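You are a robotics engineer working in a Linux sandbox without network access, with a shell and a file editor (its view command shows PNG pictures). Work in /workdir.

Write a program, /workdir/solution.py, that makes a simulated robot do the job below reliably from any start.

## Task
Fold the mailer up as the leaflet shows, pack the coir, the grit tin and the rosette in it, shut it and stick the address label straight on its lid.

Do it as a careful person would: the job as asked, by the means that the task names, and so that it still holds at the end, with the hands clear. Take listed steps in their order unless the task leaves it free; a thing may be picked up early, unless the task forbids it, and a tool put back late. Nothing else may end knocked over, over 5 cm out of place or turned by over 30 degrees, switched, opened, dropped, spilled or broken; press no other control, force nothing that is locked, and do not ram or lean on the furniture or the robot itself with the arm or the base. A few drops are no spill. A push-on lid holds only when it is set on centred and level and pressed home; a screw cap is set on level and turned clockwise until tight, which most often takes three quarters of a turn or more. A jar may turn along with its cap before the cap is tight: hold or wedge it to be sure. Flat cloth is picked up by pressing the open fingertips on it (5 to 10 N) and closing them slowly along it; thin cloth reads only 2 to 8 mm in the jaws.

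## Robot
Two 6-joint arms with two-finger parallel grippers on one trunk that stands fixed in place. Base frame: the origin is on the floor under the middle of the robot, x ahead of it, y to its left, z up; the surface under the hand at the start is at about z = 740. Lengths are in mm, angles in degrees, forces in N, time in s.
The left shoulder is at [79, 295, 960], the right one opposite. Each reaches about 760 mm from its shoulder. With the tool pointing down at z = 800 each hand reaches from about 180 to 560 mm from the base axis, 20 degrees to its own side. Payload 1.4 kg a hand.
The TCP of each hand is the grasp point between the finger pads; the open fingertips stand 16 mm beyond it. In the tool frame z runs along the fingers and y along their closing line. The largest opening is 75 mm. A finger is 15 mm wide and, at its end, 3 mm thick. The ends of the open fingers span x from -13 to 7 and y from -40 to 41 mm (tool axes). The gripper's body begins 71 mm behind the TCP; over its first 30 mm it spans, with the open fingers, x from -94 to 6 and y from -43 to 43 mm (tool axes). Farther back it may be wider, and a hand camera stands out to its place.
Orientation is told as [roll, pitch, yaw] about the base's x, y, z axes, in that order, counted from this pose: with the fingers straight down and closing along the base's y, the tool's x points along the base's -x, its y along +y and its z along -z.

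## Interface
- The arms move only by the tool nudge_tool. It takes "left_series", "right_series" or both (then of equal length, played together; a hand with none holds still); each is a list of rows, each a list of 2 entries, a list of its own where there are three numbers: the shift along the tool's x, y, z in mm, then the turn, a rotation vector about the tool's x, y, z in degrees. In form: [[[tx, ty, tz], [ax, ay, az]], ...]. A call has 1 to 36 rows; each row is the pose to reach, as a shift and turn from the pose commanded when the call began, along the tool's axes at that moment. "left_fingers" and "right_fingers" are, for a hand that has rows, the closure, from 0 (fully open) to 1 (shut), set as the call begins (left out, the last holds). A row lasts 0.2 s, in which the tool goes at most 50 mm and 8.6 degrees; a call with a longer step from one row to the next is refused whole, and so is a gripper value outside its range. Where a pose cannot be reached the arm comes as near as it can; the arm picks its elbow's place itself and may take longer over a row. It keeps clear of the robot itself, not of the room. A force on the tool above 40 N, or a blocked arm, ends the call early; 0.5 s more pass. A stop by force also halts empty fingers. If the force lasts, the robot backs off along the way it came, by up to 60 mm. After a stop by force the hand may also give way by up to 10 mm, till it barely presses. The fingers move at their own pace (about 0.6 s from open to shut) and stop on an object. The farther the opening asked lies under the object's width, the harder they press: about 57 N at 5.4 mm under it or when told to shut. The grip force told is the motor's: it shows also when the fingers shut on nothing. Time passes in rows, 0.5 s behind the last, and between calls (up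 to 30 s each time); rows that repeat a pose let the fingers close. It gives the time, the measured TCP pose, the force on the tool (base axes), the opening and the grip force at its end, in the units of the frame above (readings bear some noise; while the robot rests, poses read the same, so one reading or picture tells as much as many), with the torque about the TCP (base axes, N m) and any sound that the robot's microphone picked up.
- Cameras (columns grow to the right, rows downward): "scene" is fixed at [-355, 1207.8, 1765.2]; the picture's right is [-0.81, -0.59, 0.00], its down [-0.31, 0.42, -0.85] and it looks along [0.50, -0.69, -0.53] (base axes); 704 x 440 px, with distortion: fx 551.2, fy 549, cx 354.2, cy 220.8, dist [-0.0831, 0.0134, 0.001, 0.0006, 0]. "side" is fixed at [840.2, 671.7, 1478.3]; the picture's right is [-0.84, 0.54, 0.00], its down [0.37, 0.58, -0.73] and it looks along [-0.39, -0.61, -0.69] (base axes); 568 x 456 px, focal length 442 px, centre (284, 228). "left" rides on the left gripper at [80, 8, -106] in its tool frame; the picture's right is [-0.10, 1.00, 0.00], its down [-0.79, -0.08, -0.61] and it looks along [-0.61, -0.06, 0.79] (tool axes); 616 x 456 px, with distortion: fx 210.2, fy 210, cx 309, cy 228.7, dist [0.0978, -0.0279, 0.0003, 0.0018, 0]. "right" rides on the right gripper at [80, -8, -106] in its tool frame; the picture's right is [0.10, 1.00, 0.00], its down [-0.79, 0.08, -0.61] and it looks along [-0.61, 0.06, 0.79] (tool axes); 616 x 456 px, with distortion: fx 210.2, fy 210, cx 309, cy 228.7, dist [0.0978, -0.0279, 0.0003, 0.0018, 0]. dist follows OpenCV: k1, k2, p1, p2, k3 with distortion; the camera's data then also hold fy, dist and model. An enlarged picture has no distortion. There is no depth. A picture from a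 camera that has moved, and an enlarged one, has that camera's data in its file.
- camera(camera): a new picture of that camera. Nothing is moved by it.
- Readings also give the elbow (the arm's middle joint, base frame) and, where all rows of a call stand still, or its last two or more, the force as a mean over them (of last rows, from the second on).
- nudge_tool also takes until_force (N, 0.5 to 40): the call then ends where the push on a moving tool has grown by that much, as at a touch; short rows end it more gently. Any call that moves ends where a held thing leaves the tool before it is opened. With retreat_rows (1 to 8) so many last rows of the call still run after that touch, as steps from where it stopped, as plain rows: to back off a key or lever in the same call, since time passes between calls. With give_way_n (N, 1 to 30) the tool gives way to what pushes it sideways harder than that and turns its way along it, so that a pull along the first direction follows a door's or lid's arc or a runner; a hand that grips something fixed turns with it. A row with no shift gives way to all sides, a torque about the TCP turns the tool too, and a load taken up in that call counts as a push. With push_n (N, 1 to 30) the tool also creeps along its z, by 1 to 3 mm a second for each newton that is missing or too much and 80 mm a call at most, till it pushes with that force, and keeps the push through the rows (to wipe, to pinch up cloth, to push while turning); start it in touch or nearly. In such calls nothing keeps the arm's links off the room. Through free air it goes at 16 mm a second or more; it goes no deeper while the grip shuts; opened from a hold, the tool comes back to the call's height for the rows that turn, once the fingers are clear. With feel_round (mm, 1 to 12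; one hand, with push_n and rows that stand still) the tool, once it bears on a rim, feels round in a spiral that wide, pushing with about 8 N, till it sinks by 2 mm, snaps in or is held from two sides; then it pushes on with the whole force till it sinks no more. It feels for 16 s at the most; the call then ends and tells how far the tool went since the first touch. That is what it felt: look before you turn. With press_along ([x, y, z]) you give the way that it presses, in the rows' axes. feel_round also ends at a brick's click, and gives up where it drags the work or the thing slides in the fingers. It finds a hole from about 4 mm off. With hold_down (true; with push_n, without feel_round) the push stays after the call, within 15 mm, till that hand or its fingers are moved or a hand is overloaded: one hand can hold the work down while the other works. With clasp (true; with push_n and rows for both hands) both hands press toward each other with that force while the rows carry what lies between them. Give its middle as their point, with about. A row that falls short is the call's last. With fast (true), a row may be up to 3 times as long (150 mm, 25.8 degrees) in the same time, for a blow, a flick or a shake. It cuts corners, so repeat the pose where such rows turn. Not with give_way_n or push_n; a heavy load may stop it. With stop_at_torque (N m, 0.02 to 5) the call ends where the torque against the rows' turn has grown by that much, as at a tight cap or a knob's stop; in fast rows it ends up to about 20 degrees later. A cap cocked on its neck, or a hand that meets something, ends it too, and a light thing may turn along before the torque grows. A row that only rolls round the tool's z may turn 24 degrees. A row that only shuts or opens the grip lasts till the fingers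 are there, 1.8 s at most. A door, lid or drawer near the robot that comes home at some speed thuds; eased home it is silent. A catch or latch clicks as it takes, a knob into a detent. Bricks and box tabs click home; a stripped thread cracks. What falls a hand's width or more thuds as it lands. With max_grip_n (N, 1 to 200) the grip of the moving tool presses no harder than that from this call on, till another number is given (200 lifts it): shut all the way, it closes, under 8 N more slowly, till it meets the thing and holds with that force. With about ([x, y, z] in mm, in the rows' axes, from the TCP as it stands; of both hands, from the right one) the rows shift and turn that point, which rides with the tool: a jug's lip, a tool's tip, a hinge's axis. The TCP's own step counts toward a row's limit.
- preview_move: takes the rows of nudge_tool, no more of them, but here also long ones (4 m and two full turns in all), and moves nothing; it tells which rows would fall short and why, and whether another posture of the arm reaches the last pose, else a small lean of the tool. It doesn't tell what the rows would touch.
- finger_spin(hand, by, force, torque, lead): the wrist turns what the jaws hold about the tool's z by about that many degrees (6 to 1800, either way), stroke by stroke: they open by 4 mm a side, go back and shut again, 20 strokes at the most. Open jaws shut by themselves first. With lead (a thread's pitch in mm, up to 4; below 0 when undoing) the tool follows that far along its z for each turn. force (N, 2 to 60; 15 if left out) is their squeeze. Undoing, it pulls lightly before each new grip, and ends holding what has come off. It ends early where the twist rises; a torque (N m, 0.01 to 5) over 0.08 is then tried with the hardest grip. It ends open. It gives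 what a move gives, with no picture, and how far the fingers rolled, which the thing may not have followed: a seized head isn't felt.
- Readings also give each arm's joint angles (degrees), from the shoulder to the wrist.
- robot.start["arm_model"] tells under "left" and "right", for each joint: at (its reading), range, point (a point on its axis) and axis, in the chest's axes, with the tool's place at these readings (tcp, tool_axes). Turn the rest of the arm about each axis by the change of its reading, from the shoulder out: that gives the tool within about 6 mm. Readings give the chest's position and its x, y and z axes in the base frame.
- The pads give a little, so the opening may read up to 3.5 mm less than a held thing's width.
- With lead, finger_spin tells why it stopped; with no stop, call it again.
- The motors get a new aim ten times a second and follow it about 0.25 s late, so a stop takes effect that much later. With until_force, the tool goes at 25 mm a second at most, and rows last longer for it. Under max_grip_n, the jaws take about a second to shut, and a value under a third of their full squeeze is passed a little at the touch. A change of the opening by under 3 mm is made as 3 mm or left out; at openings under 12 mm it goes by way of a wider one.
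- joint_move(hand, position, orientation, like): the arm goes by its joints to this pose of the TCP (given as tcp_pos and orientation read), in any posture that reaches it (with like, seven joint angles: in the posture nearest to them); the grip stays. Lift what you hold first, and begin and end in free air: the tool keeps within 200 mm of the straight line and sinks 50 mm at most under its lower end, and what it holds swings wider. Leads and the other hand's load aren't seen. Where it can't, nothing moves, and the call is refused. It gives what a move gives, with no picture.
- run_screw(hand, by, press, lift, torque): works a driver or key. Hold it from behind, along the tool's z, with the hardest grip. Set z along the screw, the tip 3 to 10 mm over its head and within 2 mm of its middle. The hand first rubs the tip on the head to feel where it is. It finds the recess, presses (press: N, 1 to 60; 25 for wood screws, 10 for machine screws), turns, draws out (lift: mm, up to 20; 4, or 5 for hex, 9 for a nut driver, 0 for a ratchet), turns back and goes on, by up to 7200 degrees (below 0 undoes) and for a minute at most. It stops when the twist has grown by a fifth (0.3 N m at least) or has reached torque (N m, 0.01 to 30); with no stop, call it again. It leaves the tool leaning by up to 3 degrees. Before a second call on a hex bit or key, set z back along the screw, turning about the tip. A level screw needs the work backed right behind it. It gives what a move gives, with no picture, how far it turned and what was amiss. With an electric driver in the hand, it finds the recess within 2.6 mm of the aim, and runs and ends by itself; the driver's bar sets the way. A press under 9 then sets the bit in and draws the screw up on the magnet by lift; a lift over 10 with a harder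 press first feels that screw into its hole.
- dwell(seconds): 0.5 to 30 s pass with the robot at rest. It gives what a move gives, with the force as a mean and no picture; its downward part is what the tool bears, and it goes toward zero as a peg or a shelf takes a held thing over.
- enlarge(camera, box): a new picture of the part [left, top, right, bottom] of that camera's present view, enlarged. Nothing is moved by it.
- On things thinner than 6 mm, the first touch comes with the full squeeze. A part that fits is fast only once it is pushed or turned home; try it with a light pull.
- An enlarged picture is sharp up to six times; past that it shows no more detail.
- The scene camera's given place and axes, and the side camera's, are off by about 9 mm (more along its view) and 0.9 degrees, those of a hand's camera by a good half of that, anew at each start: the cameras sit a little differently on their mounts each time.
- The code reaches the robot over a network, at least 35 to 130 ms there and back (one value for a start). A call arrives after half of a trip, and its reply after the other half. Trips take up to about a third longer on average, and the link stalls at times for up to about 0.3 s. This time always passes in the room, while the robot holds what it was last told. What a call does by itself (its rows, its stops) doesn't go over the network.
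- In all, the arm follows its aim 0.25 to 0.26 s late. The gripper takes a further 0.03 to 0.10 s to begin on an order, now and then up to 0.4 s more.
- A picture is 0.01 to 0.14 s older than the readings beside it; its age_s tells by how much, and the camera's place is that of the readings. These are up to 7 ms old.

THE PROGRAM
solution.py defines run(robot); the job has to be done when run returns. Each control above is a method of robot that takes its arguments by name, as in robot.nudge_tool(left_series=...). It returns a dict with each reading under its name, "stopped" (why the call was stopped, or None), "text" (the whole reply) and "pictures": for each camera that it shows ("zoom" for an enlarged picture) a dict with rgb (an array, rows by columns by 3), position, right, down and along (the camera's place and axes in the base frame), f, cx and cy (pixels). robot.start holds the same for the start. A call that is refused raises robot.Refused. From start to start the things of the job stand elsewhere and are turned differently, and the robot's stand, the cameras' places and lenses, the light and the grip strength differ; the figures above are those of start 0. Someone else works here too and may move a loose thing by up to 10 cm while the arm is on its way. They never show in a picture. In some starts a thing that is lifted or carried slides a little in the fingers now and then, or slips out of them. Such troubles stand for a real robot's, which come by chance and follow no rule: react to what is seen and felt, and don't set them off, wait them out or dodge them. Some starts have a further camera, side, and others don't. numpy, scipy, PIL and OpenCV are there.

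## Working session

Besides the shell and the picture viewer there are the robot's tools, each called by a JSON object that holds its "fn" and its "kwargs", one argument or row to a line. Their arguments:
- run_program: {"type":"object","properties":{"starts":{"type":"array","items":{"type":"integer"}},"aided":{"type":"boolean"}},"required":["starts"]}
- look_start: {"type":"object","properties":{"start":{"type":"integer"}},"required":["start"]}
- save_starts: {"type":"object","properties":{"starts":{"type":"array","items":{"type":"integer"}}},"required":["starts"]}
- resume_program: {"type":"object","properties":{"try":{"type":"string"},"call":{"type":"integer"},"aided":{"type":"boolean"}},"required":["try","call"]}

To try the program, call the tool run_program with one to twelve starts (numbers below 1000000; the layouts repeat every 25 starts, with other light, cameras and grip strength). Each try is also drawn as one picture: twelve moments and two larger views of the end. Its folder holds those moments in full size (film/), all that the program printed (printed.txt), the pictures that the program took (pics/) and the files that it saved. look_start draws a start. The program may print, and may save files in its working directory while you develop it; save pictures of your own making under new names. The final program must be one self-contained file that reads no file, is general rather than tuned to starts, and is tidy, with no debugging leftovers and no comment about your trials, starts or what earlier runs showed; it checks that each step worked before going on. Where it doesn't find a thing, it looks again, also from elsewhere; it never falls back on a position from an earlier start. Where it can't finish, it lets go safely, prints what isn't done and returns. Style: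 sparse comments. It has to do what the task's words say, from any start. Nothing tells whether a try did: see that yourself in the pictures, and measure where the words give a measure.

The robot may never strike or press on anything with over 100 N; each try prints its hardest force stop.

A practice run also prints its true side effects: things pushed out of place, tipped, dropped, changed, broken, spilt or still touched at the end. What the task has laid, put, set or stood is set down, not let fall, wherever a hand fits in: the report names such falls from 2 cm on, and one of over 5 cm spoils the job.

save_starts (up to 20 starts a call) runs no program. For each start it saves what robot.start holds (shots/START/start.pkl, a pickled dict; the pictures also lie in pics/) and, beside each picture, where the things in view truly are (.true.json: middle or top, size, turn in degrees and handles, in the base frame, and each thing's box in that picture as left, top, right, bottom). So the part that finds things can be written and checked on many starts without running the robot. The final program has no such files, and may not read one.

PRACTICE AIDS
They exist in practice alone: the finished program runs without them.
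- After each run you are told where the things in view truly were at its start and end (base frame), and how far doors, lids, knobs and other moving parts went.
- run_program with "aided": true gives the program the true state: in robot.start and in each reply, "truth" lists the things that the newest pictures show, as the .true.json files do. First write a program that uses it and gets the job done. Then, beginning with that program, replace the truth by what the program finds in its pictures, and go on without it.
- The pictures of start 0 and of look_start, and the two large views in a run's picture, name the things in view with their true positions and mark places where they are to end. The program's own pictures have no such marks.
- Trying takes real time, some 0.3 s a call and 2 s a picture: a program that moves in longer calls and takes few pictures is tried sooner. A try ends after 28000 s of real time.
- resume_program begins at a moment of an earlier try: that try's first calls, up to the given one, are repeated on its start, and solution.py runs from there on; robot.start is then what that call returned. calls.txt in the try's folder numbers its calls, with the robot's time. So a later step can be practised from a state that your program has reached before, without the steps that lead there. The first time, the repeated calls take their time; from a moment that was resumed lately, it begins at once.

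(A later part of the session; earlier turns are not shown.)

```bash
cd /workdir && ls && wc -l *.py && cat job.py
```

```text
__pycache__
bot.py
cat.py
chk.py
ck
core.py
crop.py
dev.py
dry.py
eye.py
hits.py
job.py
job_old.py
keep
kin.py
lg
lib0.py
lint.py
model.py
pics
plotlay.py
runs
see.py
shots
solution.py
start0
steps.py
t1.py
t10.py
t11.py
t2.py
t3.py
t4.py
t5.py
t6.py
t7.py
t8.py
t9.py
v
vis.py
   169 bot.py
    10 cat.py
     4 chk.py
   124 core.py
     8 crop.py
   112 dev.py
    35 dry.py
    66 eye.py
    35 hits.py
   230 job.py
   182 job_old.py
    55 kin.py
   159 lib0.py
     8 lint.py
    92 model.py
    25 plotlay.py
   203 see.py
     4 solution.py
   206 steps.py
    26 t1.py
    19 t10.py
    29 t11.py
    12 t2.py
    32 t3.py
    11 t4.py
     9 t5.py
    18 t6.py
    14 t7.py
     7 t8.py
     9 t9.py
    16 vis.py
  1929 total
from eye import *
def clearance(B,M,rooms):
    "How far the things around stay from the rooms, each given as a from, to, b from, to, floor."
    P=(B.things-M.o)@M.R; free=25
    for a0,a1,b0,b1,floor in rooms:
        d=abs(P[P[:,2]>floor,:2]-((a0+a1)/2,(b0+b1)/2))-((a1-a0)/2,(b1-b0)/2)
        free=min(free,(norm(np.maximum(d,0),1)+np.minimum(d.max(1),0)).min(initial=free))
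    return free
def spot(B,x,rooms,poses=lambda M:[],turn=16):
    "The place near x where the rooms are free and the poses in reach."
    now=B.place; low=[r for r in rooms if not r[4]]
    def crowding(M):
        free=clearance(B,M,rooms); passing=min(clearance(B,Frame(*(now.o+(M.o-now.o)*k)[:2],now.yaw+(M.yaw-now.yaw)*k),low) for k in (.3,.65))
        return -free+3*max(8-free,0)+3*max(3-passing,0)+.1*abs(M.o[1])+abs(M.yaw)+.5*abs(M.o[0]-x)
    places=[Frame(x+dx,y,yaw) for dx in (-30,-15,0,15) for y in range(-130,141,10) for yaw in range(-turn,turn+1,4)]; best=np.inf,None
    for cost,M in sorted(zip(map(crowding,places),places),key=lambda c:c[0]):
        if cost>=best[0]: break
        cost+=4*max(0,5-min((margin(h,pose) for h,pose in poses(M)),default=5))
        if cost<best[0]: best=cost,M
    best[1].cost=best[0]
    return best[1]
def room(h,a0,a1,b,floor): return a0,a1,*sorted((0,SG[h]*b)),floor
def flap(h): return room(h,-66,66,249,0)
def drag(B,T,a,b,z=0):
    "Two fingertips press on the card and slide it to T."
    def P(F,h,up,pitch=None):
        A=rv((0,-(pitches[h] if pitch is None else pitch),0))@DOWN
        return F.o+F.axes(h)@(a,b,z+up)-A@TIP,A
    pitches={h:max((0,10,20,30),key=lambda v:min(8,margin(h,P(B.place,h,90,v),P(T,h,70,v)))) for h in SG}
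    for _ in range(3):
        B.travel({h:P(B.place,h,90) for h in SG},{L:0,R:0}); M=look(B,L)
        if norm(P(M,L,90)[0]-B.cmd[L][0])<25: break
    B.go({h:P(M,h,14) for h in SG},rest=1)
    for h in SG: B.feel(h)
    goal={h:B.pose(h)[0]+P(T,h,0)[0]-P(M,h,0)[0] for h in SG}
    for _ in range(3):
        d={h:(goal[h]-B.pose(h)[0])*(1,1,0) for h in SG}; far=max(map(norm,d.values())); n=int(far/12)+1
        if far<5: break
        B.shift({h:[d[h]*min(1,i/n) for i in range(1,n+2)] for h in SG},push_n=6,along=-UP)
    for h in SG: B.level(h)
    B.shift({h:[UP*z for z in (4,15,40,70)] for h in SG}); B.expect(T)
    B.travel({h:lookout(T,h) for h in SG}); look(B,L,15)
def off(M,T): return norm(M.o-T.o)+3*abs(M.yaw-T.yaw)
def pry_pose(M,h,z,roll=0):
    return turned(M(h,(206,162,z),lean(-15.6,5.7),pad=(0,37.5,0)),M.o+M.axes(h)@(206,95,0),M.R[:,0]*SG[h]*roll)
def pry(B,h):
    "One fingertip pins the lid, the other bears on the wing's edge, and the hand rolls the wing up."
    P=lambda M,z: pry_pose(M,h,z)
    M=approach(B,h,lambda M:P(M,80),75); B.go({h:P(M,22)},rest=1); B.settle(h); B.go({h:P(M,10)}); B.feel(h)
    inward=-M.axes(h)[:,1]; axis=np.cross(UP,inward); half=vec(0,37.5*np.sign(B.cmd[h][1][:,1]@inward),0); p=B.pose(h)[0]
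    B.shift({h:[inward*min(24,5*i) for i in range(1,8)]},push_n=3,along=-UP)
    B.shift({h:[-inward*(18-(B.pose(h)[0]-p)@inward)]*2},push_n=3,along=-UP)
    press=dict(push_n=21,along=-UP); B.shift({h:[0*UP]*5},**press)
    for _ in range(12):
        if vec(*B.last[h+'_moment'])@axis<-.0075*B.force(h)[2]: break
        B.turn(h,axis,1.2,TIP-half,**press)
    B.jaws(h,0,6,max_grip_n=9,**press)
    held=B.width(h)>62
    if held: B.turn(h,axis,36,TIP+half,**press)
    B.jaws(h,75,max_grip_n=200); B.sync(h); B.shift({h:[(UP-inward*.4)*z for z in (4,8,12,25,40)]}); B.sync(h)
    return held
def wing_pose(M,h,wall,lid,wing,skew=0,r=69,out=0,z=0):
    "The hand on its wing. wall and lid are counted from the table, and skew turns the hand in the wing's plane."
    run=vec(cd(lid),0,sd(lid)); across=vec(0,cd(wing),0)+vec(-sd(lid),0,cd(lid))*sd(wing)
    return M(h,vec(64+69*cd(wall),93+out,1.5+69*sd(wall)+z)+r*run+56*across,across*cd(skew)+run*sd(skew),-run,vec(-3,0,-2))
def pinch_wing(B,h):
    B.expect(**{h+'_wing':12}); M=approach(B,h,lambda M:wing_pose(M,h,0,0,35,out=45,z=75),46,**{h+'_wing':8})
    P=lambda out,z=0: wing_pose(M,h,0,0,35,out=out,z=z)
    B.go({h:[P(32,30),P(32,8)]},{h:46},rest=1); B.settle(h); B.feel(h,4); inward=-M.axes(h)[:,1]
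    B.shift({h:[5*UP]*2+[5*UP+inward*min(32,8*i) for i in range(1,6)]}); B.jaws(h,0,4); B.cmd[h]=P(0)[0]+B.cmd[h][0]-B.pose(h)[0],B.cmd[h][1]
    return B.width(h)>1
def wing_spot(B,h):
    poses=lambda M:[(h,pose) for pose in (pry_pose(M,h,12,44),wing_pose(M,h,0,0,35,out=32),wing_pose(M,h,45,45,26,3),wing_pose(M,h,70,70,20,10),wing_pose(M,h,46,46,18,16))]
    return spot(B,310,[flap(L),flap(R),room(h,140,270,275,50)],poses)
def crease_spot(B,h):
    o=OTHER[h]; grips=[(46,46,18,16),(144,144,-10,32),(88,68,14,32)]
    return spot(B,405,[flap(L),flap(R)],lambda M:[(h,wing_pose(M,h,*v)) for v in grips]+[(o,crease_pose(M,o,22,50,56))])
def crease_pose(M,h,a,b,z,ahead=7): return M(h,(a,b,z),lean(ahead,5),0)
def take_wing(B):
    "Gets a wing between one hand's fingers."
    B.first=h=min(SG,key=lambda h:wing_spot(B,h).cost+crease_spot(B,h).cost)
    T=wing_spot(B,h)
    for _ in range(6):
        for _ in range(3):
            if off(B.place,T)>13: drag(B,T,10,135)
        if not pry(B,h): continue
        if pinch_wing(B,h): return
        B.jaws(h,46); B.go({h:lifted(drawn(B.cmd[h],40),60)}); review(B,h,**{h+'_wing':8})
    raise Failed('the blank could not be lifted')
def raise_back(B):
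    "Swings the back wall up by the wing while the other hand pins the base."
    h=B.first; o=OTHER[h]; M=B.place
    G=lambda angle,wing,skew=0,**k: wing_pose(M,h,angle,angle,wing,skew,**k)
    H=lambda z: M(o,(-35,35,z),lean(-20,10),0)
    B.travel({o:H(90)},{o:0}); B.go({o:H(14)},rest=1); B.hold(o,22)
    B.go({h:[G(*v) for v in [(12,33),(25,30),(45,26,3),(70,20,10),(90,15,22),(70,16,20),(46,18,16)]]},step=12,rest=1); B.unhold(o,30*UP)
    M=crease_spot(B,h); B.go({h:G(46,18,16),o:H(40)},step=15); B.go({o:H(14)},rest=1); B.hold(o,22)
    B.go({h:[G(70,16,22),G(90,10,30),G(104,0,32),G(106,0,32,z=-10)]},step=12,rest=1); B.unhold(o,M.axes(o)@(-12,10,25))
    B.go({o:[M(o,(-55,120,60),lean(-20,10),0),M(o,(-45,210,130),lean(-14,8),0)]})
    B.go({h:[G(125,-5,32,z=-10),G(144,-10,32,z=-10)],o:M(o,(40,220,130),lean(-3,5),0)},step=16,rest=1)
    B.expect(M,back=140,lid=0,**{h+'_wing':-10})
    need(B.width(h)>1,'the wing slipped out')
def crease_back(B):
    "Presses the back wall nearly flat, so that it springs back to upright."
    h=B.first; o=OTHER[h]; M=look(B,o,12,free=False,back=10,lid=10,**{h+'_wing':8})
    G=lambda wall,lid,wing=-10,force=0,z=0: lead(h,wing_pose(M,h,wall,lid,wing,32,66,z=z),force*M.R@(sd(lid),0,-cd(lid)))
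    P=lambda *v: crease_pose(M,o,*v)
    B.go({o:[P(22,50,110,0),P(22,50,56)]},rest=1)
    for wall,force in ((142,3),(156,7),(167,6),(173,6),(178,5)):
        B.go({h:G(min(wall,160),138,z=-4),o:lead(o,P(64+57*cd(wall),50,2+60*sd(wall)),M.R@(-force,0,-2*force),TIP)},step=5,rest=1)
    B.go({h:[G(158,120,-3,3),G(158,102,4,4)]},step=8,rest=1)
    B.go({h:[G(155,130,-6),G(140,132,-8,0,-5)],o:[B.cmd[o],P(20,50,60)]},step=12); B.go({o:[P(40,70,110,0),P(90,230,130,0)]})
    B.go({h:[G(120,100,2,0,-4),G(100,76,12)]},step=12,rest=1); B.expect(M,back=100,lid=-22,left_back_ear=-40,right_back_ear=-40,**{h+'_wing':12})
    review(B,o,75,shift=12,tilt=4,back=8,lid=8,**{h+'_wing':8})
def wall_pose(M,h,angle,wall=None,depth=34,width=0):
    "The hand at an angle to the base, with the front wall's edge on the lower finger."
    wall=angle if wall is None else wall; up=vec(-cd(angle),0,sd(angle))
    return M(h,vec(-64-69.5*cd(wall),52,1.5+69.5*sd(wall))-depth*up+width/2*vec(sd(angle),0,cd(angle)),up*cd(24)+(0,sd(24),0),0)
def raise_front(B):
    "The box is lifted by the wing, so that the other hand can take the front wall and stand it up."
    h=B.first; o=OTHER[h]; M=B.place; lift=lambda pose,k=1: lifted(turned(pose,M.o+M.axes(h)@(0,-246,0),M.R[:,0]*SG[h]*10*k),25*k)
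    B.go({h:[lift(wing_pose(M,h,88,68,18,32,66),k) for k in (.5,1)]},step=12,rest=1); B.box=Mailer(*lift((M.o,M.R)),B.box.A); B.expect(back=90,**{h+'_wing':15})
    look(B,o,12,4,back=8,lid=6,**{h+'_wing':5}); F=B.place; F.o,F.R=B.box.o,B.box.R
    depth=min(34,((F.o+F.axes(o)@(-133.5,52,0))[2]-TABLE-14)/sd(60))
    B.travel({o:wall_pose(F,o,60,0,-45,56)},{o:75}); B.settle(o); B.go({o:wall_pose(F,o,60,0,depth,58)},step=12,rest=1)
    for wall,width in ((10,45),(28,24),(60,0)): B.insist({o:wall_pose(F,o,60,wall,34,width)},{o:width},rest=2)
    need(B.width(o)>1,'the front wall was missed')
    M=B.place; B.jaws(h,36); B.go({h:drawn(B.cmd[h],42)},step=15)
    B.go({o:wall_pose(M,o,97)},step=10,turn=4,rest=1)
    B.expect(M,front=88,**{h+'_wing':10}); review(B,h,0,shift=12,front=4,back=6,lid=6,**{h+'_wing':8})
def tow(B,h,T):
    "Slides the box, held by a wall, to T."
    B.go({h:carried(B.cmd[h],B.place,T)},step=15,turn=4,rest=2); B.expect(T)
def ear_pose(M,h,end,wall,angle,r=45,gap=4,force=2,z=36):
    "end is -1 for a front ear and 1 for a back ear."
    grips=([240,240,228,212,202,200,200],[5,-10,-20,-27,-28,-31,-35],[34,34,32,30,22,20,20]) if end>0 else ([208]*7,[-6,-6,-5,-4,-2,-1,0],[8,8,10,13,15,18,21])
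    cam,ahead,out=(np.interp(angle,[-55,0,30,60,90,120,150],v) for v in grips)
    n=vec(-end*cd(angle),-sd(angle),0); p=vec(end*(64+z*cd(wall)/sd(wall)-r*sd(angle)),100+r*cd(angle),z)-n*gap
    return lead(h,M(h,p,lean(ahead,out),cam,vec(4,0,16)),M.axes(h)@n*force)
def ear_reach(h): return lambda M:[(h,ear_pose(M,h,end,88,angle,force=0)) for end,angle in ((1,-35),(1,90),(1,176),(-1,0),(-1,176))]
def fold_ear(B,h,end):
    "Bends an ear far enough in to stay in."
    wall='back' if end>0 else 'front'; ear=h+' '+wall+' ear'; start=-46 if end>0 and B.box.A[ear]<20 else 0; M=B.place
    P=lambda *v: ear_pose(M,h,end,B.box.A[wall],*v)
    behind=[P(0,110,0,0,120),P(start,92,26,0,50),P(start,90,26,0),P(start,40,24,0)] if end>0 else [P(0,52,24,0,110),P(0,50,24,0)]
    B.travel({h:behind[0]},{h:0}); B.go({h:behind[1:]},rest=1)
    B.go({h:[P(a,np.interp(a,[0,90,170],[34,36,44] if end>0 else [42,42,44])) for a in (start,0,30,60,90,120,140,160)]+[P(176,44,4,5)]},step=8,rest=2)
    B.go({h:[P(140,44,4,0),P(110,44,4,0),P(100,40,4,0,60),P(100,40,4,0,105)]},step=15,rest=1)
    B.expect(**{ear:85}); look(B,h,12,front=2,back=3,lid=3,**{h+'_front_ear':35 if end<0 else 2,h+'_back_ear':45 if end>0 else 5})
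def fold_ears(B,h):
    for end,ear in ((1,' back ear'),(-1,' front ear')):
        for _ in range(3):
            if B.box.A[h+ear]<62: fold_ear(B,h,end)
        need(B.box.A[h+ear]>=62,'the '+h+ear+' does not stay in')
    B.travel({h:B.place(h,(-40,140,150),lean(-15,15),-130)})
def stand_walls(B,h):
    "Sets the front wall upright with the hand that holds it, and pushes the back wall upright by the wing."
    o=OTHER[h]
    for _ in range(4):
        M=review(B,h,front=5,back=5,lid=4,**{h+'_front_ear':5,h+'_back_ear':5}); A=B.box.A; more=88.5-A['front']
        if abs(more)<2 and A['back']>86: break
        if abs(more)>=2: B.go({o:turned(B.cmd[o],M.o-64*M.R[:,0],M.R[:,1]*more)},rest=2); B.expect(front=88)
        if A['back']<=86:
            lid=A['back']+A['lid']; P=lambda a,b: M(h,(64+a+66*cd(lid),b,70+66*sd(lid)),slant(40,0),(0,0,-1))
            B.travel({h:P(40,200)}); B.go({h:[P(45,125),P(-45,125),P(10,125),P(10,200)]},step=12); B.expect(back=89)
def side_pose(M,h,b,z,out=0,w=0,force=(0,0),finger=-1,ahead=-29,a=-12):
    "finger is -1 for the inner finger and 1 for the outer one."
    up=unit(vec(np.tan(np.radians(ahead)),sd(out),cd(out)))
    return lead(h,M(h,(a,b,z),up,pad=vec(0,finger*cd(out),-finger*sd(out))*(w/2+1e-3)),M.axes(h)@vec(0,*force),TIP)
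def hold_ears(B,h):
    "Pinches both ears where they meet, which keeps the front and back walls up."
    S=lambda M,b,z,a=2: side_pose(M,h,b,z,ahead=-34,a=a)
    M=approach(B,h,lambda M:S(M,130,110,-12),46,**{h+'_front_ear':5,h+'_back_ear':5})
    B.go({h:[S(M,106,90,-8),S(M,106,40),S(M,106,13)]},rest=1); B.settle(h)
    B.go({h:S(M,100,13)},{h:20},rest=1); B.settle(h); B.jaws(h,0)
    need(B.width(h)>1,'the ears were missed'); B.expect(**{h+'_front_ear':90,h+'_back_ear':90})
def let_go(B,h,width=36):
    B.jaws(h,width); B.sync(h); B.go({h:[drawn(B.cmd[h],15),lifted(drawn(B.cmd[h],15),95)]})
def raise_side(B,h,tilt=15):
    "The other hand tips the box, so that a finger gets under the side flap and stands it up."
    o=OTHER[h]; flat=B.cmd[o]; M=approach(B,h,lambda M:side_pose(M,h,235,165,30),0); S=lambda *a,**k: side_pose(M,h,*a,**k)
    def tipped(angle): return turned(flat,flat[0]+flat[1]@TIP,M.R@(SG[h]*angle,0,0))
    def P(angle,outer,out,r=60,gap=3,force=3):
        a=angle+outer; hinge=vec(-100+203*cd(angle),203*sd(angle))
        return S(*hinge+r*vec(cd(a),sd(a))+gap*vec(sd(a),-cd(a)),out,force=force*vec(-sd(a),cd(a)))
    B.go({h:S(255,175,35),o:tipped(tilt)},turn=3,rest=1)
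    B.go({h:[S(270,130,50),S(262,80,58)]},rest=1); B.go({h:P(tilt,0,62,60,10,0)},step=12,rest=1)
    for v in [(tilt,20,56),(tilt*.6,40,52),(0,62,48),(0,88,45)]:
        B.go({h:P(*v),o:tipped(v[0])},step=8,turn=3,rest=1)
def roll(B,h):
    "Rolls the inner wall over the ears and squeezes it down."
    M=B.place; S=lambda *a,**k: side_pose(M,h,*a,**k)
    B.go({h:S(110,105,42,0,(-3,0))},step=8,rest=1); B.go({h:S(104,110,42,75,(-3,0))},{h:75},step=8,rest=1)
    B.go({h:[S(72,102,45,75,(-3,-2)),S(54,72,45,75,(0,-4))]},step=8,rest=1)
    for w,out,z in [(60,34,22),(52,18,15),(46,0,9),(32,0,9),(20,0,10),(0,0,10)]:
        B.insist({h:S(106,z,out,max(w,10),(0,0),1)},{h:w},rest=2)
    B.jaws(h,36); B.go({h:[S(100,60),S(100,100)]}); B.expect(**{h+'_outer':90,h+'_top':85,h+'_inner':95})
def seat(B,h):
    "Strokes the double wall down till its tabs are in their slots."
    M=look(B,h,5); S=lambda z,**k: side_pose(M,h,100,z,**k); stroke=dict(ahead=-25,a=-5)
    B.go({h:S(48,**stroke)},{h:26},rest=1); B.settle(h); B.jaws(h,0,6,max_grip_n=12)
    B.go({h:S(33,**stroke)},step=3,rest=1); B.jaws(h,26,max_grip_n=200); B.sync(h)
    B.go({h:S(92)}); B.go({h:S(84,a=5)},{h:0},rest=2); B.settle(h); B.hold(h,22); B.unhold(h,25*UP)
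    B.expect(**{h+'_outer':90,h+'_top':91,h+'_inner':88})
def hold_side(B,h):
    M=look(B,h,5); S=lambda z: side_pose(M,h,100,z,ahead=-30,a=0)
    B.go({h:S(95)},{h:36},rest=1); B.go({h:S(30)},rest=1); B.settle(h); B.jaws(h,0)
    need(B.width(h)>5,'the side wall was missed')
def side_rooms(h): return [room(h,-150,110,275,50),room(h,-110,70,330,76)]
def side_reach(h): return lambda M:[(h,side_pose(M,h,*v)) for v in ((235,165,30),(262,80,58),(160,60,62),(54,72,45,75),(100,92))]
def first_ears(B):
    h=B.first; o=OTHER[h]
    tow(B,o,spot(B,385,[flap(L),flap(R),side_rooms(h)[0]],ear_reach(h))); B.hold(o,18); review(B,h,front=5)
    fold_ears(B,h); stand_walls(B,h); hold_ears(B,h); B.unhold(o,0*UP); let_go(B,o,30)
def second_ears(B):
    h=B.first; o=OTHER[h]; review(B,o,0,front=3)
    tow(B,h,spot(B,385,[flap(L),flap(R),*side_rooms(o)],lambda M:ear_reach(o)(M)+side_reach(o)(M))); review(B,o); fold_ears(B,o)
def lock_side(B,h):
    raise_side(B,h); roll(B,h); seat(B,h)
def first_side(B):
    o=OTHER[B.first]; lock_side(B,o); hold_side(B,o); let_go(B,B.first,40)
    B.expect(**{B.first+'_front_ear':84,B.first+'_back_ear':80})
def second_side(B):
    h=B.first; o=OTHER[h]; review(B,h,0,**{h+'_front_ear':8,h+'_back_ear':8})
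    tow(B,o,spot(B,385,[flap(h),room(o,-120,70,170,0),*side_rooms(h)],side_reach(h))); lock_side(B,h)
    tow(B,o,Frame(375,40,0)); let_go(B,o,40); B.travel({h:lookout(B.place,h)}); review(B,o)
def prepare(B):
    B.box=survey(B); B.set_gauge(B.box)  #D
    B.things=B.true_things()
STAGES=[prepare,take_wing,raise_back,crease_back,raise_front,first_ears,second_ears,first_side,second_side]
```

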